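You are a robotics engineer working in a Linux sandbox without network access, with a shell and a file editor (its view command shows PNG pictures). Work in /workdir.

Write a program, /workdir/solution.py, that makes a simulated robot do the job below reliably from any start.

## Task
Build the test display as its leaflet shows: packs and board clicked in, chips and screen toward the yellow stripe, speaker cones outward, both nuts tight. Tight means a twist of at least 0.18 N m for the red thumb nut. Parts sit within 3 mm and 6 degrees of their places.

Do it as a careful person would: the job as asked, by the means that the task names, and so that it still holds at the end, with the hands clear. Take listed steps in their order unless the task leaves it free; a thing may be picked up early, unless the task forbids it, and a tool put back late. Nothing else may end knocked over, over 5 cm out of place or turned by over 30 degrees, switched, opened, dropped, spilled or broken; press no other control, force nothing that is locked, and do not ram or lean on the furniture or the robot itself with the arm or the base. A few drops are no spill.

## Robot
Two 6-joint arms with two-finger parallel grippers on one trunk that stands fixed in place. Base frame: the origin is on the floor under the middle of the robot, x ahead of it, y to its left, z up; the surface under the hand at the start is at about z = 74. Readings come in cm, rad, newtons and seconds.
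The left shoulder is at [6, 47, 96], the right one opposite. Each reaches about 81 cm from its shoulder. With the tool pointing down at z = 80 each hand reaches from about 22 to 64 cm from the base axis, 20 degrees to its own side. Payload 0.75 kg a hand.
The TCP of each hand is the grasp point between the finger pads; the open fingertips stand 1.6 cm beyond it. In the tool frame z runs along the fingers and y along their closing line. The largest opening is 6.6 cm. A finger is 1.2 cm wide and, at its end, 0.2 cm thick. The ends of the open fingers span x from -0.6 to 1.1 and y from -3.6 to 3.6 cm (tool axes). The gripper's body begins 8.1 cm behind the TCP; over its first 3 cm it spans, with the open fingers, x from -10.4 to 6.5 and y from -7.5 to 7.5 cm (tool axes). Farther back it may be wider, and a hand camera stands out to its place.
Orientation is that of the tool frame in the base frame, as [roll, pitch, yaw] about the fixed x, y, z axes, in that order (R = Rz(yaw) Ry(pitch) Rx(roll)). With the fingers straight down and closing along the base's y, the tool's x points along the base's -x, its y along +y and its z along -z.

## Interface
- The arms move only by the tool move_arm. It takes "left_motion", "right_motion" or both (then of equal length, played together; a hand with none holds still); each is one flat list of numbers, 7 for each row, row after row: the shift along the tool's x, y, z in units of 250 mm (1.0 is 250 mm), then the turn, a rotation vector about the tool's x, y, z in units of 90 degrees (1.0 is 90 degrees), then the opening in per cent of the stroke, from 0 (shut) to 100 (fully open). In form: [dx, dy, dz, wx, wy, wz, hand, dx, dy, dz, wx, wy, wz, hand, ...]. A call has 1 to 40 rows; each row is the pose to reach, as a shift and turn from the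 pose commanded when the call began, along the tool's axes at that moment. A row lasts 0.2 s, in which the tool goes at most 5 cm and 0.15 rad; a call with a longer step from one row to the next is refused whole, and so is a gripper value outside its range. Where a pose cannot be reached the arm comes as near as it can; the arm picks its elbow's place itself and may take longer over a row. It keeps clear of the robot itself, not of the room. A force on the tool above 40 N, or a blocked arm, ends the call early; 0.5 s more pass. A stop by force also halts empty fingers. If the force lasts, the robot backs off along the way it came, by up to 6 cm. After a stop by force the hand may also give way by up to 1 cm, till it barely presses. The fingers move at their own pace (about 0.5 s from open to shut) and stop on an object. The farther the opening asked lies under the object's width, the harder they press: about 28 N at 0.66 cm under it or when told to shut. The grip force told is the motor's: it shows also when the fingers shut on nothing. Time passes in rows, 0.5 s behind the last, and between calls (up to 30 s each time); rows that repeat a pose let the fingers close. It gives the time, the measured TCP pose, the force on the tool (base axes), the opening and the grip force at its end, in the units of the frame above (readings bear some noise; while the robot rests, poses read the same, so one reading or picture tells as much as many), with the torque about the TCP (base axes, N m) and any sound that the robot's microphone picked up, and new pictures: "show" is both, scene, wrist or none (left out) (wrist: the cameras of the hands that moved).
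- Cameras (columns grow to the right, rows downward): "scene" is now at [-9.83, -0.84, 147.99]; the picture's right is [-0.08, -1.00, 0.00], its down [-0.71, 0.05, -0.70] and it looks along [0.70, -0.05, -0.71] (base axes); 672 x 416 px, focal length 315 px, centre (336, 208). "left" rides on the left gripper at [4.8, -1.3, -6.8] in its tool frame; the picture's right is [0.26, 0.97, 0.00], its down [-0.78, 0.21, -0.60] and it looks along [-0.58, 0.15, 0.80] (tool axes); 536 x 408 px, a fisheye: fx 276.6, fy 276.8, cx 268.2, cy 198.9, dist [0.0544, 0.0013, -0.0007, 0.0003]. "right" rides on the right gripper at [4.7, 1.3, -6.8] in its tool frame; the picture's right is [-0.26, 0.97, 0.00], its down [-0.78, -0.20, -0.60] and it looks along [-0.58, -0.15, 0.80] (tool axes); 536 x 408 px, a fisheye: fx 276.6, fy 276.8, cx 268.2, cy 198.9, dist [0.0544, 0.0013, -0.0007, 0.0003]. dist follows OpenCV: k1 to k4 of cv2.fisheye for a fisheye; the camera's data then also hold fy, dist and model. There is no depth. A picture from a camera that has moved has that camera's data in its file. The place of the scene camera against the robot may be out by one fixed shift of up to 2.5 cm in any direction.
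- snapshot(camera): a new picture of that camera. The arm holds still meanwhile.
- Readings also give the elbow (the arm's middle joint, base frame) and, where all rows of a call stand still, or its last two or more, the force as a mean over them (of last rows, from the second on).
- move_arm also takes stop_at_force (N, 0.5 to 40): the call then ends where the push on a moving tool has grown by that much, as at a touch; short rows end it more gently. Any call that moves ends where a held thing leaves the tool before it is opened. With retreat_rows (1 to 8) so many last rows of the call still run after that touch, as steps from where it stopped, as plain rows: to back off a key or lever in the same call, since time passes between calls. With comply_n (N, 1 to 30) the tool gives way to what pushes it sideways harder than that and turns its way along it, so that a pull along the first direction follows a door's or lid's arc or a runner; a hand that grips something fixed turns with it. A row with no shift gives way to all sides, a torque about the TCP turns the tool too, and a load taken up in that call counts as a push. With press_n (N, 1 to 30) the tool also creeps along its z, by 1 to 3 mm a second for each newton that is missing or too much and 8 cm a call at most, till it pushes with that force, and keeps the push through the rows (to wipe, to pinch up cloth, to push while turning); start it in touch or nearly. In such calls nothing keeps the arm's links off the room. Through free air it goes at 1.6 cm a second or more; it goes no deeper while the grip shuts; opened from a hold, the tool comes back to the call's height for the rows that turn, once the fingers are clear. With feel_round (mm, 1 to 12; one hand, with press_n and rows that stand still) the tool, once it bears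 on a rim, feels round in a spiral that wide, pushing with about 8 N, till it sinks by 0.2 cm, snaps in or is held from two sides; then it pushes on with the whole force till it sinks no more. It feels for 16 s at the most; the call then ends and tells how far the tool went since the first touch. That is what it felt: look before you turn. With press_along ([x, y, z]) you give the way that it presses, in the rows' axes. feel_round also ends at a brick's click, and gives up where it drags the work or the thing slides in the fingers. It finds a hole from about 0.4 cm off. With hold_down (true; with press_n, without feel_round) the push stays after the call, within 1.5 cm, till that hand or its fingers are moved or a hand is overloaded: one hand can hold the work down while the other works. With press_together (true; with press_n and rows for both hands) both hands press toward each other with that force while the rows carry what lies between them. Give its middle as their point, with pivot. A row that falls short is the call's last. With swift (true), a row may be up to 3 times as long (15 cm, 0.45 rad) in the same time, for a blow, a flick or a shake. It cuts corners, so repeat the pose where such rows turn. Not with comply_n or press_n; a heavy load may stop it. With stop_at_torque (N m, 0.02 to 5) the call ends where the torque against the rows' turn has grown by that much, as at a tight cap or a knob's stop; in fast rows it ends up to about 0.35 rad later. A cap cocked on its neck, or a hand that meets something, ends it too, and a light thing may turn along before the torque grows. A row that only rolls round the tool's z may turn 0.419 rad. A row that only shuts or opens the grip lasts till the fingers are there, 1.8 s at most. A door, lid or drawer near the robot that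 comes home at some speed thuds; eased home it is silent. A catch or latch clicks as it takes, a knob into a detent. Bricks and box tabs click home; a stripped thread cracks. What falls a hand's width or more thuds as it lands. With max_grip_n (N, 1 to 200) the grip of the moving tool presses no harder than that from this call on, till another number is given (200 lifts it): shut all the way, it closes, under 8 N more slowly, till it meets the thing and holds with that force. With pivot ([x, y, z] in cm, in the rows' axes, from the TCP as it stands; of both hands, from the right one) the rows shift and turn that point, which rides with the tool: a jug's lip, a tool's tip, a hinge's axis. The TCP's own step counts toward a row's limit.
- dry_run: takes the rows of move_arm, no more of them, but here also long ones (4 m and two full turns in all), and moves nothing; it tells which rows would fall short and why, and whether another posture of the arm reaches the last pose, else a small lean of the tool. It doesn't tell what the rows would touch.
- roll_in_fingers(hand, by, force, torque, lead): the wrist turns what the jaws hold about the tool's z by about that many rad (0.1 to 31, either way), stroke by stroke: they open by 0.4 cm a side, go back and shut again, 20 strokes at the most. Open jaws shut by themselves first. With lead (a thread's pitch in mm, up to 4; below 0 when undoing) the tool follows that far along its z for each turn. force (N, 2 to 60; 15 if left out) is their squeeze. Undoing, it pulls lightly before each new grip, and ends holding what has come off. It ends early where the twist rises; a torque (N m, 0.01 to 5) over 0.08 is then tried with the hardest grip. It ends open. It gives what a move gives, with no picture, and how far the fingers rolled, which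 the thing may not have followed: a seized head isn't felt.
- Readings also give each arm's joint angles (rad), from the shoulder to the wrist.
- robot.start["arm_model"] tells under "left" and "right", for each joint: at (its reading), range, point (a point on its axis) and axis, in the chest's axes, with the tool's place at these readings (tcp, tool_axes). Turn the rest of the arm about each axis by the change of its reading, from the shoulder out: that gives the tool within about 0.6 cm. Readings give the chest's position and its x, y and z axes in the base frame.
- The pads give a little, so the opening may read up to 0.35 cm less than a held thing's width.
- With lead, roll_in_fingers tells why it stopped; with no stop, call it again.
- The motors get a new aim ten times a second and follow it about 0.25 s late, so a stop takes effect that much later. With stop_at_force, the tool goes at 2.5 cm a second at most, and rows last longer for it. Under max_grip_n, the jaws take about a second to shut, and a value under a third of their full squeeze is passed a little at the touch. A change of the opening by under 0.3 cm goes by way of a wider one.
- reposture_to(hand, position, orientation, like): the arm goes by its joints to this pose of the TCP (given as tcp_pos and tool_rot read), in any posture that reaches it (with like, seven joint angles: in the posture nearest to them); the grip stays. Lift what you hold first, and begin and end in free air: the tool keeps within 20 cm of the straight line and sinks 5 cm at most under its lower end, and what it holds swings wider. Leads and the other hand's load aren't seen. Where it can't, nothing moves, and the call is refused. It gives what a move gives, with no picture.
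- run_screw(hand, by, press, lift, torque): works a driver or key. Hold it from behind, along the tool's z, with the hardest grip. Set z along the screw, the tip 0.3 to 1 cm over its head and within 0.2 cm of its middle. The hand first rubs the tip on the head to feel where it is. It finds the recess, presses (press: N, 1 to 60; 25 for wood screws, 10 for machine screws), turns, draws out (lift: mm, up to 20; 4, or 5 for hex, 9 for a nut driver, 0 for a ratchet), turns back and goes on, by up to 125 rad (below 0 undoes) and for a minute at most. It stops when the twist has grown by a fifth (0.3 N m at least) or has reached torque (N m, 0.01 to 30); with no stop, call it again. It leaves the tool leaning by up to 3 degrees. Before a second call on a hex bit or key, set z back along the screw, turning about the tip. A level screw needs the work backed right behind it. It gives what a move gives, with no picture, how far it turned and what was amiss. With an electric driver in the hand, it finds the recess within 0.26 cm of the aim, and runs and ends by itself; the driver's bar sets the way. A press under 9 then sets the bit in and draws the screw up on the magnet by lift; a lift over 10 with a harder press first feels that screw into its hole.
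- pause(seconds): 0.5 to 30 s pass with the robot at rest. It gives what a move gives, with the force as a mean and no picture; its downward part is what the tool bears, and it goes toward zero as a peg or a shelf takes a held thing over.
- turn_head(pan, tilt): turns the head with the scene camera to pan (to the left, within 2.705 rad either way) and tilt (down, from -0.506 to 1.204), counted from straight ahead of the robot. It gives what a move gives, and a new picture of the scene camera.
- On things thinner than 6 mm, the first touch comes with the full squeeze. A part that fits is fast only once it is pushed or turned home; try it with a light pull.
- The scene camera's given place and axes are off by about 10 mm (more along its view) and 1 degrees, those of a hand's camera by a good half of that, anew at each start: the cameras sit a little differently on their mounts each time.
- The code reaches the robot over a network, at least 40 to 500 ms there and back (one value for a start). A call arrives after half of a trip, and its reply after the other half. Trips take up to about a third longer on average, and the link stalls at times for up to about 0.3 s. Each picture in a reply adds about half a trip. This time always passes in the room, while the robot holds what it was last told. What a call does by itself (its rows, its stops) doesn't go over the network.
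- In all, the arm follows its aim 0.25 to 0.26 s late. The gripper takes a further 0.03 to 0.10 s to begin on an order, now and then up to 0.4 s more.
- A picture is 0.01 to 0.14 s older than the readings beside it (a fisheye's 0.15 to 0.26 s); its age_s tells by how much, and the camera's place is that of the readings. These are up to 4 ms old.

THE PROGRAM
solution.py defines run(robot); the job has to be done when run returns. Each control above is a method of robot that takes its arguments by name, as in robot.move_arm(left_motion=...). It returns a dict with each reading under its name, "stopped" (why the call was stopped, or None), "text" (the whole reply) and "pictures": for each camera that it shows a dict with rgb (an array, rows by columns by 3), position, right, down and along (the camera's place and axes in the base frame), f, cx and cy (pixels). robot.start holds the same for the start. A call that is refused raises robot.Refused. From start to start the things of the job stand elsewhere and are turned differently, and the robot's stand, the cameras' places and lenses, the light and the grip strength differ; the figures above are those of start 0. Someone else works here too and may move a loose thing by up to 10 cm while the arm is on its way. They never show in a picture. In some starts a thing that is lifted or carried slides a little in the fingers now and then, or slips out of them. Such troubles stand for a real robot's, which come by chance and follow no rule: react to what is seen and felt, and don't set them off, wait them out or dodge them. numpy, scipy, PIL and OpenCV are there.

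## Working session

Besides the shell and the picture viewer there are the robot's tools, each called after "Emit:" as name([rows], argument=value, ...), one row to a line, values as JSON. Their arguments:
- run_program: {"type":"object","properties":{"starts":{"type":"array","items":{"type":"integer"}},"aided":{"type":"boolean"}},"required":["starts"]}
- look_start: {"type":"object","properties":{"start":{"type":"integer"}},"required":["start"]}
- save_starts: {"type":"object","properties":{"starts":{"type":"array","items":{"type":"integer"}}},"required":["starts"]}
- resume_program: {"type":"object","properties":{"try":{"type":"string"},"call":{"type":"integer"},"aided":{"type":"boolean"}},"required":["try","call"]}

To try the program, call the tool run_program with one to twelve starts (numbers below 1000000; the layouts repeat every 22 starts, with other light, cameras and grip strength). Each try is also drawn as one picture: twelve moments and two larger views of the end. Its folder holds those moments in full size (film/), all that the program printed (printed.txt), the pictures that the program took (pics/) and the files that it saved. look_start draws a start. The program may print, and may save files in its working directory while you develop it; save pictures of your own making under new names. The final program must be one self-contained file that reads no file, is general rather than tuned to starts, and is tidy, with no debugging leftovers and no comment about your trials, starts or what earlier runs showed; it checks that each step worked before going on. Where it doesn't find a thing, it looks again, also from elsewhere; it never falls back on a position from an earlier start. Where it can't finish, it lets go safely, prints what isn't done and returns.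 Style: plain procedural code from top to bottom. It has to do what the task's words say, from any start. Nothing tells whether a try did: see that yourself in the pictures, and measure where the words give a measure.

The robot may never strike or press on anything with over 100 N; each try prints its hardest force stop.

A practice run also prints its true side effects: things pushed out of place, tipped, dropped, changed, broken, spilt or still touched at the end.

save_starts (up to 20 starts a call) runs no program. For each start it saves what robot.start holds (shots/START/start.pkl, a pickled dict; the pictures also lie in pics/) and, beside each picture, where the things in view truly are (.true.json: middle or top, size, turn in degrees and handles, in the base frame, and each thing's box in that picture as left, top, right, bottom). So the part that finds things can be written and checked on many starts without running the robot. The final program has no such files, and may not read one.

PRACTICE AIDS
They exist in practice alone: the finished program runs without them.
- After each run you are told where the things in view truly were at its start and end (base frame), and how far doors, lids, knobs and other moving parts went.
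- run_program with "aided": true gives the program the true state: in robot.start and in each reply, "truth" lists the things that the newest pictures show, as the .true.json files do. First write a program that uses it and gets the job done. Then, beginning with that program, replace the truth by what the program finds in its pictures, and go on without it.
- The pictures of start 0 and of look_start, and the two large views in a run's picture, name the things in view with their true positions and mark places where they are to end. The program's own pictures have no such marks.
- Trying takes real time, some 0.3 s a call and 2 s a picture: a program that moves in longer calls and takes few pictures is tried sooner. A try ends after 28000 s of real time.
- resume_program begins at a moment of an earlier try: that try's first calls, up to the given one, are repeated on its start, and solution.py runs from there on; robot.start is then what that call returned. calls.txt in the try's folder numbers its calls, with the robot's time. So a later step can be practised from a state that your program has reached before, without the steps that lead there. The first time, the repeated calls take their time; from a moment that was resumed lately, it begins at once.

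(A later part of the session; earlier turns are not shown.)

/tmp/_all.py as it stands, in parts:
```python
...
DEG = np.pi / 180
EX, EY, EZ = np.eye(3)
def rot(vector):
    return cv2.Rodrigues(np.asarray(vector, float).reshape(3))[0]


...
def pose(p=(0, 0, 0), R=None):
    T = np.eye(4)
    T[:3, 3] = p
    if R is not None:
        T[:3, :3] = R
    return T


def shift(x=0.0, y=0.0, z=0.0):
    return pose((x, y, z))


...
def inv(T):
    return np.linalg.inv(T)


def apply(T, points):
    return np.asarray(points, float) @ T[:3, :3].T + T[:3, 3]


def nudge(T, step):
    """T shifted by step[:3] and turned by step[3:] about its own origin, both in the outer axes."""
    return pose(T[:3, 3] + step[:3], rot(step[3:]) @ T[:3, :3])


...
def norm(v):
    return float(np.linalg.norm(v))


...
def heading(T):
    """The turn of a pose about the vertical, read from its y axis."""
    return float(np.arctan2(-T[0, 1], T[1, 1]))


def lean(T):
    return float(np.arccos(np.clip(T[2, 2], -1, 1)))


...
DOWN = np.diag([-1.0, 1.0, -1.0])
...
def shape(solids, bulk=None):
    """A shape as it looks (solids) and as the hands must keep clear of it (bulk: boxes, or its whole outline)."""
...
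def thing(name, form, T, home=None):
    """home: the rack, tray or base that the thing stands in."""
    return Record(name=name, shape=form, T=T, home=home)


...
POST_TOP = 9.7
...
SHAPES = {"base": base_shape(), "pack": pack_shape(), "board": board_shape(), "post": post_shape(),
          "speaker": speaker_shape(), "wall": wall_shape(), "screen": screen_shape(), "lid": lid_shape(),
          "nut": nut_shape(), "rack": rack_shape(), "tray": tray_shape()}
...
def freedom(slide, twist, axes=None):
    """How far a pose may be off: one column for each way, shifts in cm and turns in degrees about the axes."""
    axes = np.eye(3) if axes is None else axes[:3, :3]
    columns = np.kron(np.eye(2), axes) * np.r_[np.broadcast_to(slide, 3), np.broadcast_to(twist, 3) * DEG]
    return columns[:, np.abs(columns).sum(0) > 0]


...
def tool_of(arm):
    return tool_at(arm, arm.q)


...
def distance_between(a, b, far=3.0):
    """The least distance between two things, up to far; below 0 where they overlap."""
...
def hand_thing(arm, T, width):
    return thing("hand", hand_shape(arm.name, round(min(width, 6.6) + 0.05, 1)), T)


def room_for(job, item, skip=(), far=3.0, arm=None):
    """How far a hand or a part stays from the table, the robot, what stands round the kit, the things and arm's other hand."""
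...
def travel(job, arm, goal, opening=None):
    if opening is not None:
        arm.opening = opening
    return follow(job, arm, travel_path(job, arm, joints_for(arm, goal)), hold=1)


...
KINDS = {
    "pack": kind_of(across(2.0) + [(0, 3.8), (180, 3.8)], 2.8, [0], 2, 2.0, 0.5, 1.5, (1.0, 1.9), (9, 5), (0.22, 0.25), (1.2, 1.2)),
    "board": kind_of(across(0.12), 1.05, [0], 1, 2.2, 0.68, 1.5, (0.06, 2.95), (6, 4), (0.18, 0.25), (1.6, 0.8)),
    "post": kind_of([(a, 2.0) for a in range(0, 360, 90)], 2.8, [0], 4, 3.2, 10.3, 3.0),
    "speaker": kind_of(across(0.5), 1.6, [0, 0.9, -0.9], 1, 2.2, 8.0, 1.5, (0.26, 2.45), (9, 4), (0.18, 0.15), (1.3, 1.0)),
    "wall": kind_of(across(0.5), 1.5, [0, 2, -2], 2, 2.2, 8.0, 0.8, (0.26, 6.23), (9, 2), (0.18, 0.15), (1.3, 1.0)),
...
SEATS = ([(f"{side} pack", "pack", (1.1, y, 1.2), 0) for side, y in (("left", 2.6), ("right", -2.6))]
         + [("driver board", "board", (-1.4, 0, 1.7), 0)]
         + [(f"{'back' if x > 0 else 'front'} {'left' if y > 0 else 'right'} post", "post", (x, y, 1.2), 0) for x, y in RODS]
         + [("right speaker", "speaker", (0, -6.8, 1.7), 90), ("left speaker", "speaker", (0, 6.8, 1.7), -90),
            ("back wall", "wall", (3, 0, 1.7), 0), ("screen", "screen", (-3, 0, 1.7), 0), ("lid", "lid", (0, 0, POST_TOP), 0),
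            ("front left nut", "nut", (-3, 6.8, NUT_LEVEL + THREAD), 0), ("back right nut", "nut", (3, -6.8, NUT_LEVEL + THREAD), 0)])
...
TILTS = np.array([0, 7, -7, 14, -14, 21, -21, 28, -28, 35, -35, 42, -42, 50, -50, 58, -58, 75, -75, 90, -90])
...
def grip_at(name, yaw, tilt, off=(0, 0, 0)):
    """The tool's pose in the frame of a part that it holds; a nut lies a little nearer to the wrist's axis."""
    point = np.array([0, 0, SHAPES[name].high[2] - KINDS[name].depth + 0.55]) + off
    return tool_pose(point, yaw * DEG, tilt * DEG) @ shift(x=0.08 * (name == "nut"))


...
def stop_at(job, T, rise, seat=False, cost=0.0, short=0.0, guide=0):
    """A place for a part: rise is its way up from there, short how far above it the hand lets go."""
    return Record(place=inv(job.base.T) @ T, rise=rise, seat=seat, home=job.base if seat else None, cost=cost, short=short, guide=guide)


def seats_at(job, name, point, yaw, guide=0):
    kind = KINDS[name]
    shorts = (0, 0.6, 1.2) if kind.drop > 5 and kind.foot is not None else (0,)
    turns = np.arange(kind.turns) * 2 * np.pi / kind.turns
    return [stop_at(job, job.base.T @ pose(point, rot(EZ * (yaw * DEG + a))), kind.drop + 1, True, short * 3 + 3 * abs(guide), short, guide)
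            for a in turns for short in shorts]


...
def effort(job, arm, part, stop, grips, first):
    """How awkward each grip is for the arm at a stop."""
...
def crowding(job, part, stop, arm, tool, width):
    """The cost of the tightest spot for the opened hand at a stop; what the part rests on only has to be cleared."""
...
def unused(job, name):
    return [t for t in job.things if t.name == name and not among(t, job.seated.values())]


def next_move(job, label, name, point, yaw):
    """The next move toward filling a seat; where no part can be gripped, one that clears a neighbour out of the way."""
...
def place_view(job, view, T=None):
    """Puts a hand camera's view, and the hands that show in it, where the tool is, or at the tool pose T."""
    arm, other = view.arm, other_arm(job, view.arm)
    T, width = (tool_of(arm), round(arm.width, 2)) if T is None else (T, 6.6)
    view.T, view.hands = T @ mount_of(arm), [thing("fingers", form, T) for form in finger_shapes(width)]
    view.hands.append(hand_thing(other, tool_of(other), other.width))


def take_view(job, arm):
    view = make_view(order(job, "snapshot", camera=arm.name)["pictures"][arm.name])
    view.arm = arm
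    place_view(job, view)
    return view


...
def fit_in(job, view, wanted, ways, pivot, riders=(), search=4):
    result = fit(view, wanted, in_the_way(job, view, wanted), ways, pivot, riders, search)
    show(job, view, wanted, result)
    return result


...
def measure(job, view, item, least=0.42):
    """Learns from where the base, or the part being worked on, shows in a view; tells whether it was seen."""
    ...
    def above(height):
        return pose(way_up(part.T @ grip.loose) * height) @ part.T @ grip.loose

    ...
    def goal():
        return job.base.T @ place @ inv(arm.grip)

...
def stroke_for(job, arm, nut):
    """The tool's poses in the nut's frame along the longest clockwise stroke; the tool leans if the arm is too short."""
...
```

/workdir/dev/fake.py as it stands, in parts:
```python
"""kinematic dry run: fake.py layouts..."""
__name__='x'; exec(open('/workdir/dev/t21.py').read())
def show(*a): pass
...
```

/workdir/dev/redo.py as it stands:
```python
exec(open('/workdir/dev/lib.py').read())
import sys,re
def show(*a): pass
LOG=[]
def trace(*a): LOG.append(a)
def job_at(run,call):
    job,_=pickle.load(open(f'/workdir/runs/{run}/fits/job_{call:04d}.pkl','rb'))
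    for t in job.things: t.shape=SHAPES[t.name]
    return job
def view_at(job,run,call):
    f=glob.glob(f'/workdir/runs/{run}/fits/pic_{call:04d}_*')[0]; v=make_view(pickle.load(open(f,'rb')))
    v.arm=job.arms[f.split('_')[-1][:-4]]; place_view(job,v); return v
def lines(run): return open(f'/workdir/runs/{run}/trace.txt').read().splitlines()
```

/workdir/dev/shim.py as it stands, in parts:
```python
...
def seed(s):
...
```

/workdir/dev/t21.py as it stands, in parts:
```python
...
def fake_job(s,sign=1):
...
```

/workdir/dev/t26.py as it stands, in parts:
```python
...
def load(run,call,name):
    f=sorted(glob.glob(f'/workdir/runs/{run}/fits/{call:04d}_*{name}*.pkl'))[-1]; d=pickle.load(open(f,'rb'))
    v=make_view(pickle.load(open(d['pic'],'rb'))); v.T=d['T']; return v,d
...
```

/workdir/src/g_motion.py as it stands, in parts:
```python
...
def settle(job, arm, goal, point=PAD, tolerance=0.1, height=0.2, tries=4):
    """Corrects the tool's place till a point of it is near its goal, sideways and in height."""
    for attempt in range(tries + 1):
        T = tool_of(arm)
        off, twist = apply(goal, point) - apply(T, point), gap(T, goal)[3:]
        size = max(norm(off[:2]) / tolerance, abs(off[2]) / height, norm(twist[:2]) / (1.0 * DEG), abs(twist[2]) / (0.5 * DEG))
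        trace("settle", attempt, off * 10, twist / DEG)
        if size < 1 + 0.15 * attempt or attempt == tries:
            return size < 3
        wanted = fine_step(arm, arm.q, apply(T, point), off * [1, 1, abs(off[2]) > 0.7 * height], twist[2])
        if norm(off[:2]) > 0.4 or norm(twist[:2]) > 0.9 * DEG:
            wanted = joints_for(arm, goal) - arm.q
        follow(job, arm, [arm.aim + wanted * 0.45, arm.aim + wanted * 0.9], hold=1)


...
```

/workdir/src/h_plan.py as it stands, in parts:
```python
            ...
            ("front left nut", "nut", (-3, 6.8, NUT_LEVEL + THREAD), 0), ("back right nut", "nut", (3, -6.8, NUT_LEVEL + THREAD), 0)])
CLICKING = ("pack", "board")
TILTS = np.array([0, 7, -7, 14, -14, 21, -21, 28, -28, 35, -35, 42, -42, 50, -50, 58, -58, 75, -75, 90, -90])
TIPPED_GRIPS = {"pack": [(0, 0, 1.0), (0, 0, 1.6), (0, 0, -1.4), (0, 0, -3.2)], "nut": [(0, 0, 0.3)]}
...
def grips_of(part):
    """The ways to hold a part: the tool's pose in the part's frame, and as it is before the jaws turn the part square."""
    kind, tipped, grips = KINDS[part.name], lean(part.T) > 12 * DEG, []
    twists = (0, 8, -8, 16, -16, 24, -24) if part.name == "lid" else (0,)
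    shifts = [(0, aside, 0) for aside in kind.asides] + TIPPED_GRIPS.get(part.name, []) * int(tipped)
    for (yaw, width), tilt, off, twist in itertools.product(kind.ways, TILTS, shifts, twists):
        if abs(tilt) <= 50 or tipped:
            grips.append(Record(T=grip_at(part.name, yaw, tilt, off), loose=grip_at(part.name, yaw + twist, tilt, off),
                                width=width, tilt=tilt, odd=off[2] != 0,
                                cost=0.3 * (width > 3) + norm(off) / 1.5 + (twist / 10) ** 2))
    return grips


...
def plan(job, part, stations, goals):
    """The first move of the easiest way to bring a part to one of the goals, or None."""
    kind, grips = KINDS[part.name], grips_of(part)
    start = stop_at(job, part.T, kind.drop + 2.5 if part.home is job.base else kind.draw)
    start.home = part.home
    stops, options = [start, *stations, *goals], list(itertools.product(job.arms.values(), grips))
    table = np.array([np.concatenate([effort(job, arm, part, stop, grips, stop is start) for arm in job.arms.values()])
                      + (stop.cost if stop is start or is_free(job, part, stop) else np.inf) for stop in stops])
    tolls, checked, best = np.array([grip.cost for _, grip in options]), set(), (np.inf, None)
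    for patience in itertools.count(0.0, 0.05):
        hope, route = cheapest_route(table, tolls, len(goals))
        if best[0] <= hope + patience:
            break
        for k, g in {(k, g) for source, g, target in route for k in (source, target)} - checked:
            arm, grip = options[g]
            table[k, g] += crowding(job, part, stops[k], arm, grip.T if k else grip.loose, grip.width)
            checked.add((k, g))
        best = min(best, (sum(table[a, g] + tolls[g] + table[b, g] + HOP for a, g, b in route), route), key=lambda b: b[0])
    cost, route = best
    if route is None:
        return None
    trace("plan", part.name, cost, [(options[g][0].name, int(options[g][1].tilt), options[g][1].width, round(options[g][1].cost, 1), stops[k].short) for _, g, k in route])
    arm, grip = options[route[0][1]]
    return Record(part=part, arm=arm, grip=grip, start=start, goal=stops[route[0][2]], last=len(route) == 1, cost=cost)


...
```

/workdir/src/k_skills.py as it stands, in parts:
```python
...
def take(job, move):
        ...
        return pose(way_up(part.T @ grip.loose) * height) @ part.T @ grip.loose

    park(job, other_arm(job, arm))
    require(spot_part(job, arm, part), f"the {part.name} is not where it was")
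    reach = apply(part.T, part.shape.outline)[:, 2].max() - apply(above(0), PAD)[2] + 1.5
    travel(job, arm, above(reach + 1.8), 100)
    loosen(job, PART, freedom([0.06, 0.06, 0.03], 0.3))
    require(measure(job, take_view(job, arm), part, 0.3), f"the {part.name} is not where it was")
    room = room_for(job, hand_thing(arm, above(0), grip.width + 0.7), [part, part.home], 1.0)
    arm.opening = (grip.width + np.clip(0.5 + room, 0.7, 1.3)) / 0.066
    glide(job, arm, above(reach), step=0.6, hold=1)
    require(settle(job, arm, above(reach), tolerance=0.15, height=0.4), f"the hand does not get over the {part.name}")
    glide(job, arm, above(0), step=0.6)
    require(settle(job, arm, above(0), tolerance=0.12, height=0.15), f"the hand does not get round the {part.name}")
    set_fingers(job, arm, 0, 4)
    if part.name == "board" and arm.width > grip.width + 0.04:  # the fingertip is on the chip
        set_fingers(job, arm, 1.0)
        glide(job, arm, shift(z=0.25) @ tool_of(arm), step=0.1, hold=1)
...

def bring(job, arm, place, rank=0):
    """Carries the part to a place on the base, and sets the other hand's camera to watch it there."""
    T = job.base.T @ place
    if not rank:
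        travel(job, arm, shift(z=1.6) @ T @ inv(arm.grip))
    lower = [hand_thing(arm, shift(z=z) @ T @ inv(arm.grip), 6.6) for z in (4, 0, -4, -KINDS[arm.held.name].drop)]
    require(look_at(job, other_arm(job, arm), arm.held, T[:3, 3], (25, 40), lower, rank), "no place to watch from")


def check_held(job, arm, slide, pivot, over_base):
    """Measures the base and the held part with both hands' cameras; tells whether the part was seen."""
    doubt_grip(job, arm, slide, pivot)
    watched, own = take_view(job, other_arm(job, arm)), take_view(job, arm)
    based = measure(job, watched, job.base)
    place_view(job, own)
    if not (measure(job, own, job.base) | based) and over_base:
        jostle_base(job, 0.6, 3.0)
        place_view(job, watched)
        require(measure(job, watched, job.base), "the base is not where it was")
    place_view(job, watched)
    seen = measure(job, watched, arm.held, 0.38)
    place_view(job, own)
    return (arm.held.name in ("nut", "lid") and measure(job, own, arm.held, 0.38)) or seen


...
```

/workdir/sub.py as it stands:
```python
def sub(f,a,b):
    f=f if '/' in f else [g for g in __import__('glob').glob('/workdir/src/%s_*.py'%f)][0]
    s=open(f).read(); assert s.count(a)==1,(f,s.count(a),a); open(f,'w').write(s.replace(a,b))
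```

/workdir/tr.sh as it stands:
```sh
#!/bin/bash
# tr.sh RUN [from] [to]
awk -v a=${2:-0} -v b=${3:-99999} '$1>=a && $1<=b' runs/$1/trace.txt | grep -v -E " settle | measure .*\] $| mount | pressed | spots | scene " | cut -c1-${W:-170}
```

```bash
cd /workdir; python3 - <<'E'
from sub import sub
sub('g','''    """Corrects the tool's place till a point of it is near its goal, sideways and in height."""
    for attempt in range(tries + 1):''','''    """Corrects the tool's place till a point of it is near its goal, sideways and in height, unless something blocks it."""
    before = np.zeros(3)
    for attempt in range(tries + 1):''')
sub('g','''        if size < 1 + 0.15 * attempt or attempt == tries:
            return size < 3
''','''        if size < 1 + 0.15 * attempt or attempt == tries or (norm(off) > 0.6 and norm(off - before) < 0.25):
            return size < 3
        before = off
''')
sub('h','''            grips.append(Record(T=grip_at(part.name, yaw, tilt, off), loose=grip_at(part.name, yaw + twist, tilt, off),
                                width=width, tilt=tilt, odd=off[2] != 0,''','''            gape = width + abs(twist) * DEG * (1.6 + 1.8 * np.sin(abs(tilt) * DEG))
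            grips.append(Record(T=grip_at(part.name, yaw, tilt, off), loose=grip_at(part.name, yaw + twist, tilt, off),
                                width=width, gape=gape, tilt=tilt, odd=off[2] != 0,''')
sub('h','''    """The ways to hold a part: the tool's pose in the part's frame, and as it is before the jaws turn the part square."""''','''    """The ways to hold a part: the tool's pose in the part's frame; loose and gape apply before the jaws turn the part square."""''')
sub('h','''crowding(job, part, stops[k], arm, grip.T if k else grip.loose, grip.width)''','''crowding(job, part, stops[k], arm, *((grip.T, grip.width) if k else (grip.loose, grip.gape)))''')
sub('k','''    room = room_for(job, hand_thing(arm, above(0), grip.width + 0.7), [part, part.home], 1.0)
    arm.opening = (grip.width + np.clip''','''    room = room_for(job, hand_thing(arm, above(0), grip.gape + 0.7), [part, part.home], 1.0)
    arm.opening = (grip.gape + np.clip''')
sub('k','''def bring(job, arm, place, rank=0):''','''def note_slide(job, view):
    """A tall part can slide far down between the fingers without its long edges showing it, but its top does."""
    arm, part, found = view.arm, view.arm.held, []
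    T, top = part.T, part.shape.high * EZ
    for drop in (0, 0.7, 1.4, 2.0):
        part.T = shift(z=-drop) @ T
        score = fit_in(job, view, [part], freedom([0.15, 0.15, 0.25], 2), apply(part.T, top), search=3).score
        found.append((score - 0.02 * (drop > 0), apply(part.T, top) - apply(T, top)))
    score, slide = max(found, key=lambda f: f[0])
    trace("slide", score, slide * 10)
    if score > 0.35 and slide[2] < -0.4:
        arm.grip = pose(slide @ tool_of(arm)[:3, :3] * [1, 0, 1]) @ arm.grip
    part.T = tool_of(arm) @ arm.grip


def bring(job, arm, place, rank=0):''')
sub('k','''        travel(job, arm, shift(z=1.6) @ T @ inv(arm.grip))
''','''        travel(job, arm, shift(z=1.6) @ T @ inv(arm.grip))
        if arm.held.name in TALL:
            note_slide(job, take_view(job, arm))
''')
sub('k','''    place_view(job, watched)
    seen = measure(job, watched, arm.held, 0.38)''','''    if arm.held.name in TALL:
        place_view(job, own)
        note_slide(job, own)
    place_view(job, watched)
    seen = measure(job, watched, arm.held, 0.38)''')
sub('h','''CLICKING = ("pack", "board")
''','''CLICKING, TALL = ("pack", "board"), ("pack", "post")
''')
E
cat > dev/t51.py <<'E'
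exec(open('/workdir/dev/redo.py').read())
for d in sorted(glob.glob('runs/'+sys.argv[1]+'_start*')):
    run=d[5:]; L=lines(run); o=[]
    for i,l in enumerate(L):
        w=l.split()
        if len(w)>3 and w[2]=='measure' and w[3] in TALL and i+1<len(L) and ' hover ' in L[i+1]:
            n=int(w[0]); job=job_at(run,n)
            arm=[a for a in job.arms.values() if a.held][0]
            watched,own=view_at(job,run,n-1),view_at(job,run,n)
            note_slide(job,own); s,v=LOG[-1][1:]
            place_view(job,watched); measure(job,watched,job.base); place_view(job,watched); measure(job,watched,arm.held,.38)
            o.append('%s%d:%.2f/%.0f'%(w[3][1],n,s,v[2])+('(%.0f,%.0f;w%.2f %s)'%(v[0],v[1],LOG[-1][3],LOG[-1][5][:3].round(0)) if v[2]<-4 else ''))
    print(run[9:],*o,flush=True)
E
(timeout 570 python3 dev/t51.py 020 > v/t51a.txt 2>&1 & timeout 570 python3 dev/t51.py 018 > v/t51b.txt 2>&1; wait); cat v/t51a.txt v/t51b.txt
```

```text
46 a51:0.74/1 a78:0.55/-1 o151:0.40/-2 o173:0.53/1 o201:0.51/-1 o227:0.71/-2 o256:0.60/-0
50 a53:0.70/-17(3,1;w0.76 [ 0. -4. -2.]) a59:0.75/-3 a65:0.72/-3 a68:0.73/-2 a99:0.79/0 a123:0.65/1 o182:0.48/-0 o204:0.49/-2 o231:0.61/0 o263:0.53/0 o287:0.47/-3 o317:0.69/-1
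51 a49:0.74/-0 a71:0.64/-0 a99:0.70/-1 a121:0.67/0 a124:0.64/0 a148:0.69/-1 o221:0.41/-1 o242:0.59/-0 o269:0.51/0 o280:0.51/1 o292:0.47/1 o322:0.76/0 o350:0.54/-2
52 a50:0.69/1 a79:0.73/-0 a100:0.60/-0 a111:0.64/-2 o166:0.76/-0 o196:0.47/-0 o224:0.73/-0 o255:0.55/0
53 a49:0.60/-1 a77:0.74/0 a102:0.54/-0 o156:0.63/-0 o185:0.45/-3 o212:0.55/-1 o236:0.50/-2
54 a49:0.77/1 a60:0.76/-1 a87:0.66/-2 o193:0.71/-1 o220:0.62/-1 o246:0.73/0 o272:0.53/-1
55 a49:0.61/-1 a76:0.60/0 o136:0.57/-1 o164:0.43/-3 o187:0.52/0 o216:0.51/-4
56 a49:0.66/-1 a96:0.74/-0 a116:0.78/0 a138:0.62/-1 a148:0.59/-3 a158:0.64/-3 o212:0.71/-0 o224:0.70/-1 o247:0.44/-2 o272:0.70/1 o296:0.48/-3
59 a50:0.84/0 a60:0.83/-2 o90:0.50/-1 a112:0.73/1 a133:0.75/-0 a156:0.64/-1 o211:0.55/0 o240:0.55/-1 o266:0.74/0 o290:0.54/-1
62 a50:0.67/1 a102:0.72/-0 a125:0.71/-0 a128:0.70/0 a150:0.62/-1 o206:0.49/-0 o235:0.49/-8(1,2;w0.55 [-0. -2.  1.]) o244:0.44/-4 o249:0.48/-4 o274:0.55/-0 o299:0.60/-0
70 a52:0.77/0 a74:0.59/-1 a103:0.78/0 a127:0.66/-3 o195:0.39/-3 o218:0.58/-1 o229:0.58/1 o254:0.70/-1 o288:0.73/-0 o301:0.74/-1 o328:0.51/-20(1,1;w0.60 [-1. -1.  0.]) o342:0.49/-17(0,1;w0.61 [-2. -2.  0.]) o356:0.51/-17(0,1;w0.59 [-5. -3. -1.]) o360:0.55/-18(1,1;w0.65 [-1. -1. -0.]) o369:0.46/-17(1,1;w0.56 [-6. -5. -1.]) o372:0.47/-17(1,1;w0.62 [-2. -2. -2.]) o393:0.48/-1 o415:0.49/-2 o444:0.54/0
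24 a50:0.74/-2 a78:0.58/-1 o133:0.39/-1 o155:0.52/0 o179:0.52/-1 o208:0.73/-1 o237:0.53/0
41 a49:0.69/-1 a71:0.64/0 a98:0.75/-0 a120:0.61/-0 a128:0.62/-3 o186:0.63/-0 o214:0.48/-0 o239:0.69/0 o266:0.50/-1 o279:0.51/1
43 a49:0.64/-1 a72:0.68/-1 a99:0.74/-0 a121:0.68/-1 o171:0.52/-3 o196:0.61/0 o228:0.44/-1 o253:0.58/-0 o281:0.59/-1
44 a52:0.74/-0 a78:0.59/-2 a100:0.58/-4 a108:0.56/-1 o161:0.44/-4 o183:0.50/-0 o211:0.60/1 o235:0.52/-1 o256:0.58/-1 o283:0.60/0
45 a50:0.73/-3 a75:0.69/-0 o129:0.72/0 o144:0.73/-0 o176:0.56/-0 o189:0.55/1 o216:0.67/0 o239:0.54/-3
47 a49:0.62/-2 a97:0.73/-0 a120:0.72/-1 a142:0.57/-1 a152:0.59/-5(2,4;w0.75 [ 1. -7.  2.]) o206:0.45/-0 o231:0.44/-4 o241:0.45/-2 o254:0.46/-2 o279:0.50/-2 o304:0.51/-2 o314:0.49/-3
48 a49:0.80/-0 a75:0.66/0 a104:0.78/1 a127:0.61/-1 o182:0.47/-2 o203:0.57/-0 o233:0.75/-1 o247:0.73/1 o258:0.74/-2 o289:0.66/-1 o316:0.51/-4 o341:0.54/-1 o374:0.63/-0
49 a50:0.72/1 a75:0.63/-4(0,-0;w0.73 [-0. -3.  0.]) a118:0.68/0 a140:0.59/-0 o195:0.70/-0 o226:0.50/-4 o254:0.66/1 o283:0.48/-16(-0,-0;w0.53 [-0.  2.  1.]) o286:0.48/-2
57 a49:0.63/-1 a76:0.68/1 a98:0.75/0 a101:0.73/1 a124:0.63/-2 o182:0.63/0 o209:0.46/-3 o237:0.55/0 o261:0.54/-1
58 a49:0.60/-7(1,-1;w0.76 [ 0. -1.  1.]) a76:0.71/0 a98:0.59/-1 o166:0.41/-2 o187:0.49/-2 o201:0.53/-1 o226:0.53/-1 o257:0.63/0 o281:0.56/0
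60 a105:0.65/-0 a134:0.76/-1 a156:0.54/-1 o222:0.68/-0 o249:0.45/-6(0,2;w0.58 [ 0. -2.  2.]) o275:0.55/-0 o307:0.51/-1
```

```bash
cd /workdir; A=$(awk '{print $1}' v/t21a.txt); B=$(awk '{print $1}' v/t21b.txt)
(timeout 550 python3 dev/t21.py $A > v/t21c.txt 2>&1 &  timeout 550 python3 dev/t21.py $B > v/t21d.txt 2>&1; wait)
paste <(cat v/t21a.txt v/t21b.txt | grep -o -E "^[0-9]+ |lid [^|]*" | paste - -) <(cat v/t21c.txt v/t21d.txt | grep -o -E "lid [^|]*"); grep -h "plan lid" runs/0{17,18,20}_start*/trace.txt | cut -d' ' -f4- | tr '\n' ';'
```

```text
0 	lid L-14(1)	lid L-14(1)
1 	lid R35(3)	lid R35(3)
2 	lid L35+1.4(5)	lid L35+1.4(5)
3 	lid R-14(1)	lid R-14(1)
4 	lid L-42+4.2(9)	lid L-42+4.2(9)
5 	lid L35+1.4(5)	lid L35+1.4(5)
6 	lid L-21(2)	lid L-21(2)
7 	lid R21+1.6(4)	lid R21+1.6(4)
8 	lid L-21+2.2(9)	lid L-21+2.2(9)
9 	lid R21+0.6(2)	lid R21+0.6(2)
10 	lid R-42+4.2(9)	lid R-42+4.2(9)
11 	lid R21+0.6(2)	lid R21+0.6(2)
12 	lid L21(1)	lid L21(1)
13 	lid R21(1)	lid R21(1)
14 	lid L21(2)	lid L21(2)
15 	lid R-35+1.4(5)	lid R-35+1.4(5)
16 	lid R-28(3)	lid R-28(3)
17 	lid R-7(1)	lid R-7(1)
18 	lid R0(0)	lid R0(0)
19 	lid L-21+1.4(9)	lid L-21+1.4(9)
20 	lid R28(3)	lid R28(3)
21 	lid L7(1)	lid L7(1)
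lid 8.38 [('left', -35, 1.3, 0.6, 0)];lid 5.93 [('left', 28, 1.3, 0.0, 0)];lid 6.99 [('right', -28, 1.3, 0.0, 0)];lid 9.89 [('left', -21, 1.3, 2.2, 0)];lid 5.99 [('right', 21, 1.3, 0.0, 0)];lid 19.83 [('right', 35, 1.3, 7.4, 0)];lid 5.27 [('left', 21, 1.3, 0.0, 0)];lid 8.32 [('left', 35, 1.3, 0.6, 0)];lid 4.62 [('right', 14, 1.3, 0.0, 0)];lid 4.08 [('right', 0, 1.3, 0.0, 0)];lid 6.48 [('right', 28, 1.3, 0.0, 0)];lid 9.02 [('left', -35, 1.3, 1.4, 0)];lid 9.89 [('right', -35, 1.3, 2.2, 0)];lid 4.56 [('left', 7, 1.3, 0.0, 0)];lid 5.48 [('left', 21, 1.3, 0.0, 0)];lid 7.02 [('right', -28, 1.3, 0.0, 0)];lid 4.94 [('right', 14, 1.3, 0.0, 0)];lid 11.62 [('left', 35, 1.3, 4.2, 0)];lid 8.30 [('right', 42, 1.3, 0.0, 0)];lid 7.78 [('right', 35, 1.3, 0.0, 0)];lid 7.91 [('right', 35, 1.3, 0.0, 0)];lid 8.25 [('right', 42, 1.3, 0.0, 0)];lid 8.27 [('right', 42, 1.3, 0.0, 0)];lid 7.61 [('right', 35, 1.3, 0.0, 0)];lid 7.93 [('right', 35, 1.3, 0.0, 0)];lid 8.29 [('right', 42, 1.3, 0.0, 0)];lid 8.42 [('left', -35, 1.3, 0.6, 0)];lid 5.24 [('right', 21, 1.3, 0.0, 0)];lid 5.62 [('left', 21, 1.3, 0.0, 0)];lid 9.48 [('right', -28, 1.3, 0.0, 0)];lid 8.80 [('left', 35, 1.3, 1.4, 0)];lid 6.28 [('left', 21, 1.3, 0.0, 0)];lid 8.22 [('right', -21, 1.3, 1.6, 0)];lid 13.47 [('right', 35, 1.3, 2.6, 0)];lid 6.21 [('right', 21, 1.3, 0.6, 0)];lid 20.37 [('right', 35, 1.3, 7.4, 0)];lid 17.34 [('right', 50, 1.3, 7.4, 0)];lid 5.86 [('right', 21, 1.3, 0.6, 0)];lid 5.29 [('left', 21, 1.3, 0.0, 0)];lid 8.92 [('right', 35, 1.3, 1.4, 0)];lid 4.08 [('right', 0, 1.3, 0.0, 0)];lid 11.69 [('left', 35, 1.3, 4.2, 0)];
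```

```bash
cd /workdir; cat > dev/t52.py <<'E'
exec(open('/workdir/dev/redo.py').read())
for d in sorted(glob.glob('runs/'+sys.argv[1]+'_start*')):
    run=d[5:]; L=lines(run)
    l=[l for l in L if 'CHECKPOINT screen' in l]
    if not l: continue
    job,_=pickle.load(open(f'{d}/state_{int(l[0].split()[0]):04d}.pkl','rb'))
    for t in job.things: t.shape=SHAPES[t.name]
    job.side=job.base.T[1,3]+33
    del LOG[:]; m=next_move(job,*SEATS[11]); old=[l for l in L if 'plan lid' in l][0].split(' ',4)[4]
    if not m or m.cost>8.5: print(run,int(run[9:])%22,old,'->',LOG[-1][2:] if m else None, m and round(m.grip.gape,1),flush=True)
E
for r in 017 018 020; do python3 dev/t52.py $r; done
```

```text
017_start30 8 9.89 [('left', -21, 1.3, 2.2, 0)] -> (np.float64(11.712507066807301), [('right', -35, 1.3, 2.6, 0)]) 2.0
017_start32 10 19.83 [('right', 35, 1.3, 7.4, 0)] -> None None
017_start37 15 8.32 [('left', 35, 1.3, 0.6, 0)] -> (np.float64(9.115668463938746), [('right', -35, 1.3, 1.4, 0)]) 1.7
018_start24 2 9.02 [('left', -35, 1.3, 1.4, 0)] -> (np.float64(9.020891715901776), [('left', -35, 1.3, 1.4, 0)]) 1.7
018_start41 19 9.89 [('right', -35, 1.3, 2.2, 0)] -> (np.float64(9.892058122073609), [('right', -35, 1.3, 2.2, 0)]) 1.7
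018_start48 4 11.62 [('left', 35, 1.3, 4.2, 0)] -> (np.float64(11.618692140232817), [('left', 35, 1.3, 4.2, 0)]) 2.0
018_start60 16 9.48 [('right', -28, 1.3, 0.0, 0)] -> (np.float64(9.480390725467718), [('right', -28, 1.3, 0.0, 0)]) 1.3
020_start46 2 8.80 [('left', 35, 1.3, 1.4, 0)] -> (np.float64(8.801780563954422), [('left', 35, 1.3, 1.4, 0)]) 1.7
020_start52 8 13.47 [('right', 35, 1.3, 2.6, 0)] -> (np.float64(13.46963194243785), [('right', 35, 1.3, 2.6, 0)]) 2.0
020_start54 10 20.37 [('right', 35, 1.3, 7.4, 0)] -> (np.float64(20.369955121387292), [('right', 35, 1.3, 7.4, 0)]) 2.4
020_start59 15 8.92 [('right', 35, 1.3, 1.4, 0)] -> (np.float64(8.923310160140042), [('right', 35, 1.3, 1.4, 0)]) 1.7
020_start70 4 11.69 [('left', 35, 1.3, 4.2, 0)] -> (np.float64(11.693659458806824), [('left', 35, 1.3, 4.2, 0)]) 2.0
```

```bash
cd /workdir; cat > dev/t53.py <<'E'
exec(open('/workdir/dev/redo.py').read())
def load(run):
    L=lines(run); l=[l for l in L if 'CHECKPOINT screen' in l]
    job,_=pickle.load(open(f'runs/{run}/state_{int(l[0].split()[0]):04d}.pkl','rb'))
    for t in job.things: t.shape=SHAPES[t.name]
    job.side=job.base.T[1,3]+33
    return job
if __name__=='__main__':
  for run in sys.argv[1:]:
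    job=load(run); part=unused(job,'lid')[0]; print(run,'lid',part.T[:3,3].round(1),round(heading(part.T)/DEG),'base',job.base.T[:3,3].round(1),job.arms['right'].errors[:9].round(3))
    start=stop_at(job,part.T,2.0); seats=seats_at(job,'lid',(0,0,POST_TOP),0); rows=[]
    for arm in job.arms.values():
        for (yaw,w),tilt,aside,twist in itertools.product(KINDS['lid'].ways,[t for t in TILTS if abs(t)<=58],(0,1.2,-1.2,2.4,-2.4,3,-3),(0,8,-8,16,-16,24,-24,32,-32)):
            g=Record(T=grip_at('lid',yaw,tilt,(0,aside,0)),loose=grip_at('lid',yaw+twist,tilt,(0,aside,0)),odd=False)
            e=effort(job,arm,part,start,[g],True)[0]
            if e==np.inf: continue
            es=min(effort(job,arm,part,s,[g],False)[0] for s in seats)
            gape=w+abs(twist)*DEG*(1.6+1.8*np.sin(abs(tilt)*DEG))
            hand=hand_thing(arm,part.T@g.loose,gape+.7)
            rs=[(round(distance_between(hand,t),2),t.name) for t in job.things if t is not part]
            rows.append((arm.name,yaw,int(tilt),aside,twist,round(e,1),round(es,1),round(crowding(job,part,start,arm,g.loose,gape),1),min(rs),round(room_for(job,hand,job.things),2)))
    rows.sort(key=lambda r:r[5]+min(r[6],20)+min(r[7],20)+(r[4]/10)**2+abs(r[3])/1.5)
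    for r in rows[:16]: print(r)
E
python3 dev/t53.py 017_start32 020_start54 | sed 's/np.float64//g'
```

```text
017_start32 lid [60.  -4.3 75.5] 5 base [46.5 -3.5 74. ] [-0.02 -0.    0.    0.04 -0.04 -0.04 -0.01  0.98 -0.04]
('right', 90, 50, -3, -16, (1.8), (4.2), (0.0), ((0.69), 'post'), (2.22))
('right', 90, 42, 0, -24, (1.5), (2.9), inf, ((-1.23), 'post'), (2.22))
('right', 270, -42, 0, -24, (1.6), (3.0), inf, ((-1.18), 'post'), (2.28))
('right', 270, -50, -3, -16, (1.8), (4.1), inf, ((0.55), 'nut'), (1.4))
('right', 90, 35, -2.4, -24, (1.4), (2.1), inf, ((-0.46), 'post'), (2.23))
('right', 90, 42, -1.2, -24, (1.4), (2.9), inf, ((-0.95), 'post'), (2.22))
('right', 270, -42, -1.2, -24, (1.4), (3.0), inf, ((-0.95), 'post'), (2.28))
('right', 270, -35, -2.4, -24, (1.4), (2.2), inf, ((-0.46), 'post'), (2.28))
('right', 90, 35, -3, -24, (1.3), (2.1), inf, ((-0.22), 'post'), (2.23))
('right', 270, -35, -3, -24, (1.3), (2.2), inf, ((-0.22), 'post'), (2.28))
('right', 270, -50, 0, -24, (1.8), (4.1), inf, ((-1.44), 'post'), (1.4))
('right', 90, 42, -2.4, -24, (1.3), (3.0), inf, ((-0.46), 'post'), (2.22))
('right', 90, 50, 0, -24, (1.8), (4.2), inf, ((-1.44), 'post'), (2.22))
('right', 270, -42, -2.4, -24, (1.4), (3.0), inf, ((-0.46), 'post'), (2.28))
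('right', 90, 42, -3, -24, (1.3), (3.0), inf, ((-0.22), 'post'), (2.22))
('right', 270, -42, -3, -24, (1.3), (3.0), inf, ((-0.22), 'post'), (2.28))
020_start54 lid [59.4 -5.4 75.5] 5 base [45.5 -4.  74. ] [-0.01  0.   -0.    0.04 -0.04 -0.04 -0.49 -0.15  0.  ]
('right', 270, -42, -3, -16, (1.6), (3.0), 0.0, ((1.18), 'post'), (2.28))
('right', 90, 50, -3, -16, (1.8), (4.2), 0.0, ((1.18), 'post'), (2.22))
('right', 90, 35, -3, -24, (1.2), (2.1), (1.9), ((0.35), 'post'), (2.23))
('right', 270, -35, -3, -24, (1.3), (2.2), (1.9), ((0.35), 'post'), (2.28))
('right', 90, 42, -3, -24, (1.2), (3.0), (1.9), ((0.35), 'post'), (2.22))
('right', 270, -42, -3, -24, (1.3), (3.0), (1.9), ((0.35), 'post'), (2.28))
('right', 90, 50, -3, -24, (1.8), (4.2), (1.9), ((0.35), 'post'), (2.22))
('right', 90, 35, -2.4, -24, (1.4), (2.1), (5.6), ((0.11), 'post'), (2.23))
('right', 270, -35, -2.4, -24, (1.4), (2.2), (5.6), ((0.11), 'post'), (2.28))
('right', 90, 42, -2.4, -24, (1.3), (3.0), (5.6), ((0.11), 'post'), (2.22))
('right', 270, -42, -2.4, -24, (1.4), (3.0), (5.6), ((0.11), 'post'), (2.28))
('right', 90, 50, -2.4, -24, (1.8), (4.2), (5.6), ((0.11), 'post'), (2.22))
('right', 90, 42, 0, -24, (1.5), (2.9), inf, ((-0.87), 'post'), (2.22))
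('right', 270, -42, 0, -24, (1.6), (3.0), inf, ((-0.87), 'post'), (2.28))
('right', 270, -50, -3, -16, (1.8), (4.1), inf, ((0.39), 'nut'), (1.4))
('right', 90, 42, -1.2, -24, (1.4), (2.9), inf, ((-0.38), 'post'), (2.22))
```

```bash
cd /workdir; for r in 017_start32 020_start54 018_start48 020_start70 017_start30 018_start41 020_start51; do a=$(grep "MOVE lid" runs/$r/trace.txt | tail -1 | cut -d' ' -f1); b=$(grep "CHECKPOINT lid" runs/$r/trace.txt | cut -d' ' -f1); echo $r; ./tr.sh $r $a $b | grep -E "hover |gripped|ATTEMPT|RELEASED" | cut -c1-130; done
python3 - <<'E'
from sub import sub
sub('h','[0, 1.2, -1.2, 2.4, -2.4], 2, 2.0','[0, 1.2, -1.2, 2.2, -2.2, 3, -3], 2, 2.0')
sub('h','twists = (0, 8, -8, 16, -16, 24, -24) if','twists = (0, 8, -8, 13, -13, 18, -18, 24, -24) if')
E
time (for r in 017 018 020; do python3 dev/t52.py $r; done | sed 's/np.float64//g')
```

```text
017_start32
375 775s RELEASED True [-1.05 -1.02 0.46 -0.05 0.24 0.25] base [46.5 -3.50] -0.57
384 794s gripped 1.33 [1.16 -0.17 -0.72 -0.11 0.11 -0.14]
390 804s hover 0 [0.26 -0.54 0.19] grip [0.84 -0.18 -0.47 0.33 0.57 0.62]
393 810s ATTEMPT lid 0 True
397 814s RELEASED True [0.06 -0.40 0.40 -0.23 -0.43 -0.31] base [46.5 -3.50] -0.06
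020_start54
464 1050s gripped 1.34 [1.67 -0.57 -0.13 -0.14 0.29 -0.14]
470 1062s hover 0 [-1.11 0.90 -0.50] grip [0.07 -0.15 -0.54 0.33 -0.22 0.33]
476 1075s ATTEMPT lid 0 True
480 1079s RELEASED True [-0.88 -0.58 -0.36 -0.01 0.09 -0.17] base [45.5 -4.00] 0.43
018_start48
020_start70
582 1288s gripped 1.36 [0.03 0.66 -0.43 -0.15 0.21 0.53]
588 1300s hover 0 [0.08 -1.29 1.14] grip [-0.29 0.24 -0.33 -0.43 0.07 -0.33]
595 1315s ATTEMPT lid 0 True
599 1319s RELEASED True [-1.25 0.55 0.00 -0.10 -0.10 0.05] base [45.6 5.43] 0.14
017_start30
408 782s RELEASED True [0.30 -0.87 -0.27 -0.33 0.53 0.12] base [40.9 0.86] -0.13
418 804s gripped 1.36 [0.08 -0.08 -0.27 -0.12 -0.09 0.09]
424 814s hover 0 [-1.04 -2.00 0.43] grip [1.53 -0.39 0.63 0.71 -0.31 -0.32]
427 820s ATTEMPT lid 0 True
431 824s RELEASED True [-0.79 0.19 0.62 0.48 -0.55 0.15] base [40.9 0.83] -0.37
018_start41
414 918s gripped 1.35 [-0.08 -1.03 0.77 0.23 0.11 0.15]
420 930s hover 0 [0.36 0.01 -3.76] grip [-1.00 0.26 1.37 -0.38 -3.90 0.20]
423 932s hover 1 [-2.03 -2.57 0.23] grip [0.12 0.08 0.01 -0.05 -0.11 0.15]
427 940s ATTEMPT lid 0 True
431 944s RELEASED True [-0.40 -0.54 -0.06 -0.38 -0.01 -0.02] base [40.7 0.05] -0.52
020_start51
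497 1092s gripped 1.35 [1.12 -0.03 -1.03 -0.50 0.27 -0.35]
503 1102s hover 0 [-1.79 0.93 -0.75] grip [1.31 -0.03 0.28 -0.01 -0.28 -0.09]
510 1117s ATTEMPT lid 0 True
514 1121s RELEASED True [-0.82 -0.77 -0.40 -0.24 0.64 -0.20] base [40.4 0.97] 0.81
017_start30 8 9.89 [('left', -21, 1.3, 2.2, 0)] -> ((13.915878562347029), [('left', -21, 1.3, 2.1, 0)]) 1.6
017_start32 10 19.83 [('right', 35, 1.3, 7.4, 0)] -> ((14.483737187161426), [('right', 42, 1.3, 5.2, 0)]) 2.2
017_start37 15 8.32 [('left', 35, 1.3, 0.6, 0)] -> ((9.115668463938746), [('right', -35, 1.3, 1.4, 0)]) 1.7
018_start24 2 9.02 [('left', -35, 1.3, 1.4, 0)] -> ((8.9785766028137), [('left', 35, 1.3, 1.5, 0)]) 1.3
018_start41 19 9.89 [('right', -35, 1.3, 2.2, 0)] -> ((9.805435957751737), [('right', -35, 1.3, 2.1, 0)]) 1.7
018_start48 4 11.62 [('left', 35, 1.3, 4.2, 0)] -> ((11.266900740659219), [('left', -35, 1.3, 3.7, 0)]) 1.9
018_start60 16 9.48 [('right', -28, 1.3, 0.0, 0)] -> ((9.480390725467718), [('right', -28, 1.3, 0.0, 0)]) 1.3
020_start46 2 8.80 [('left', 35, 1.3, 1.4, 0)] -> ((8.801780563954422), [('left', 35, 1.3, 1.4, 0)]) 1.7
020_start52 8 13.47 [('right', 35, 1.3, 2.6, 0)] -> ((10.030370825031227), [('right', 35, 1.3, 2.5, 0)]) 1.9
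020_start54 10 20.37 [('right', 35, 1.3, 7.4, 0)] -> ((13.255568420795901), [('right', -42, 1.3, 4.7, 0)]) 2.2
020_start59 15 8.92 [('right', 35, 1.3, 1.4, 0)] -> ((8.923310160140042), [('right', 35, 1.3, 1.4, 0)]) 1.7
020_start70 4 11.69 [('left', 35, 1.3, 4.2, 0)] -> ((11.615867794350503), [('left', -42, 1.3, 3.2, 0)]) 1.9
real	0m8.362s
user	0m8.018s
sys	0m0.169s
```

```bash
cd /workdir; python3 - <<'E'
from sub import sub
sub('h','itertools.count(0.0, 0.05)','itertools.count(0.0, 0.05 if stations else 0.01)')
E
python3 dev/t52.py 017 | sed 's/np.float64//g'
cat > dev/t54.py <<'E'
"""plans under real arm errors: t54.py samples layouts..."""
src=open('/workdir/dev/t21.py').read(); exec(src[:src.index("if __name__")])
POOL=[]
for d in sorted(glob.glob('runs/0[12][780]_start*')):
    if d[5:8] not in ('017','018','020'): continue
    job,_=pickle.load(open(sorted(glob.glob(d+'/state_*.pkl'))[3],'rb')); s=int(d.split('start')[1])%22
    true=[t for t in seed(s) if t.name=='base'][0].T[:3,3]; off=job.base.T[:3,3]-true
    for a in job.arms.values():
        e=a.errors.copy(); e[6:9]-=off*[1,1,0]; e[15:]=0; POOL.append(e)
POOL=np.array(POOL)
if sys.argv[1]=='0': print(POOL[:,:9].std(0),np.abs(POOL[:,:9]).max(0))
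for a in sys.argv[2:]:
  for k in range(int(sys.argv[1])):
    s=int(a); dice=np.random.default_rng(s*100+k); job=fake_job(s,1 if k%2 else -1); out=[]; t0=time.time()
    for arm in job.arms.values(): arm.errors=POOL[dice.integers(len(POOL))]*dice.choice([-1.15,1.15])
    for t in job.things:
        if t.name in('pack','nut','lid'): t.T=nudge(t.T,dice.normal(size=6)*[.1,.1,0,0,0,.02])
    for label,name,point,yaw in SEATS:
        o=name[:4]+' '; worst=0
        for j in range(7):
            m=next_move(job,label,name,point,yaw)
            if not m: o+='NONE!!'; worst=99; t=(unused(job,name)+[thing(name,SHAPES[name],np.eye(4))])[0]; t.T=job.base.T@pose(point,rot(EZ*yaw*DEG)); break
            t=m.part; g=m.grip; t.T=job.base.T@m.goal.place; t.home=m.goal.home; worst=max(worst,m.cost if m.last else 0)
            o+='%s%s%d'%('' if t.name==name else '['+t.name+']',m.arm.name[0].upper(),g.tilt)
            if m.last: o+='(%.0f)'%(m.cost-4); break
            o+='>'
        else: o+='LOOP!!'; worst=99
        job.seated[label]=t
        if name=='nut':
            st=[stroke_for(job,arm,t) for arm in job.arms.values()]; b=max(st,key=len); le=lean(b[0]@pose(R=DOWN))/DEG if b else -1
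            o+=' stroke %d lean %d'%(len(b),le); worst=max(worst,99*(len(b)<25 or le>10))
        if worst>15 or o.count('>')>2: out.append(o)
    print(a,k,'|'.join(out),flush=True)
E
python3 dev/t54.py 0; (python3 dev/t54.py 6 4 10 16 6 8 19 0 21 18 14 3 > v/t54a.txt 2>&1 & python3 dev/t54.py 6 1 2 5 7 9 11 12 13 15 17 20 > v/t54b.txt 2>&1 & sleep 540; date); cat v/t54a.txt v/t54b.txt | awk 'NF>2'; cat v/t54a.txt v/t54b.txt | wc -l
```

```text
017_start30 8 9.89 [('left', -21, 1.3, 2.2, 0)] -> ((10.319053697174258), [('right', -35, 1.3, 2.5, 0)]) 1.9
017_start32 10 19.83 [('right', 35, 1.3, 7.4, 0)] -> ((14.483737187161426), [('right', 42, 1.3, 5.2, 0)]) 2.2
017_start37 15 8.32 [('left', 35, 1.3, 0.6, 0)] -> ((9.115668463938746), [('right', -35, 1.3, 1.4, 0)]) 1.7
[0.01 0.   0.   0.03 0.02 0.04 0.53 0.34 0.1 ] [0.02 0.01 0.01 0.09 0.05 0.1  1.72 1.1  0.32]
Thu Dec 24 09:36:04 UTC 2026
4 0 nut R-14(35) stroke 33 lean 22
4 1 nut R14(35) stroke 32 lean 22
4 2 nut R-14(34) stroke 28 lean 16
4 3 nut R14(35) stroke 32 lean 22
4 4 nut R-14(34) stroke 34 lean 22
4 5 nut R-14(35) stroke 32 lean 22
10 0 lid R42(18)
16 2 boar NONE!!|wall L50(11)
54
```

```bash
cd /workdir; a=$(grep "CHECKPOINT front left nut" runs/020_start70/trace.txt | cut -d' ' -f1); ./tr.sh 020_start70 $a | cut -c1-130 | grep -v stroke; ./tr.sh 020_start70 $a | grep stroke | awk 'NR%3==0' | cut -c1-100; sleep 420; cat v/t54a.txt v/t54b.txt | awk 'NF>2 && $1!=4'; cat v/t54a.txt v/t54b.txt | wc -l
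```

```text
716 1667s RELEASED True [0.18 -1.88 1.99 0.31 -0.22 0.22] base [45.5 5.48] -0.10
716 1667s CHECKPOINT front left nut real 2416 cpu 80 rss ['193240']
716 1667s plan nut 37.30 [('right', -14, 2.5, 0.0, 0)]
716 1667s MOVE back right nut nut right -14 True
724 1685s gripped 2.50 [-0.52 0.26 -1.37 0.25 -0.16 -0.02]
725 1687s lifted 2.50
731 1706s hover 0 [-1.53 -0.18 -1.77] grip [-0.61 0.01 1.02 0.02 -0.21 0.01]
733 1710s hovering [0.06 -0.36 6.06] [0.05 -0.26 0.03]
734 1713s sunk [1.04 1.02 -0.64] [0.12 -0.24 -0.02]
735 1714s hovering [-0.82 -0.81 -0.43] [-0.31 0.20 0.04]
736 1717s sunk [-0.01 -0.51 -7.14] [-0.46 0.15 -0.11]
737 1719s slid [0.05 -0.60 -1.70] [-0.10 0.23 0.17] 2.50
737 1719s ATTEMPT nut 0 True
741 1723s RELEASED True [0.19 -0.03 -1.20 -0.36 0.58 -0.08] base [45.5 5.45] 0.12
742 1730s SCREW right 28 16.00
875 2054s STOPPED stopped in row 3 (right hand): the torque grew by the amount asked; the commanded pose is now the measured one
882 2064s twist 1 -0.05 2.38
883 2065s twist 2 0.00 2.34
884 2066s twist 3 0.17 2.30
885 2067s twist 4 0.25 2.30
886 2068s twist 5 0.23 2.30
887 2070s twist 6 0.33 2.30
888 2071s twist 7 0.37 2.30
889 2072s twist 8 0.40 2.30
892 2076s RELEASED True [0.24 -0.96 0.43 0.25 0.09 -0.09] base [45.5 5.44] 0.22
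892 2076s CHECKPOINT back right nut real 2999 cpu 86 rss ['193240']
763 1781s stroke 5.07 False [3.07 -6.99 10.6] 2.50
778 1819s stroke 10.14 False [3.09 -6.97 10.5] 2.34
795 1858s stroke 15.21 False [3.13 -6.99 10.5] 2.34
810 1897s stroke 20.28 False [3.12 -7.00 10.4] 2.34
825 1935s stroke 25.35 False [3.12 -7.00 10.3] 2.34
840 1972s stroke 30.42 False [3.12 -7.00 10.3] 2.34
855 2009s stroke 35.49 False [3.11 -7.00 10.2] 2.34
870 2045s stroke 40.56 False [3.11 -6.97 10.1] 2.38
10 0 lid R42(18)
16 2 boar NONE!!|wall L50(11)
18 0 pack [nut]R7>R-90>R50>R-7(0)|nut NONE!! stroke 76 lean 0
18 5 pack [nut]R0>R75>R58>R-7(0)|nut NONE!! stroke 76 lean 0
91
```

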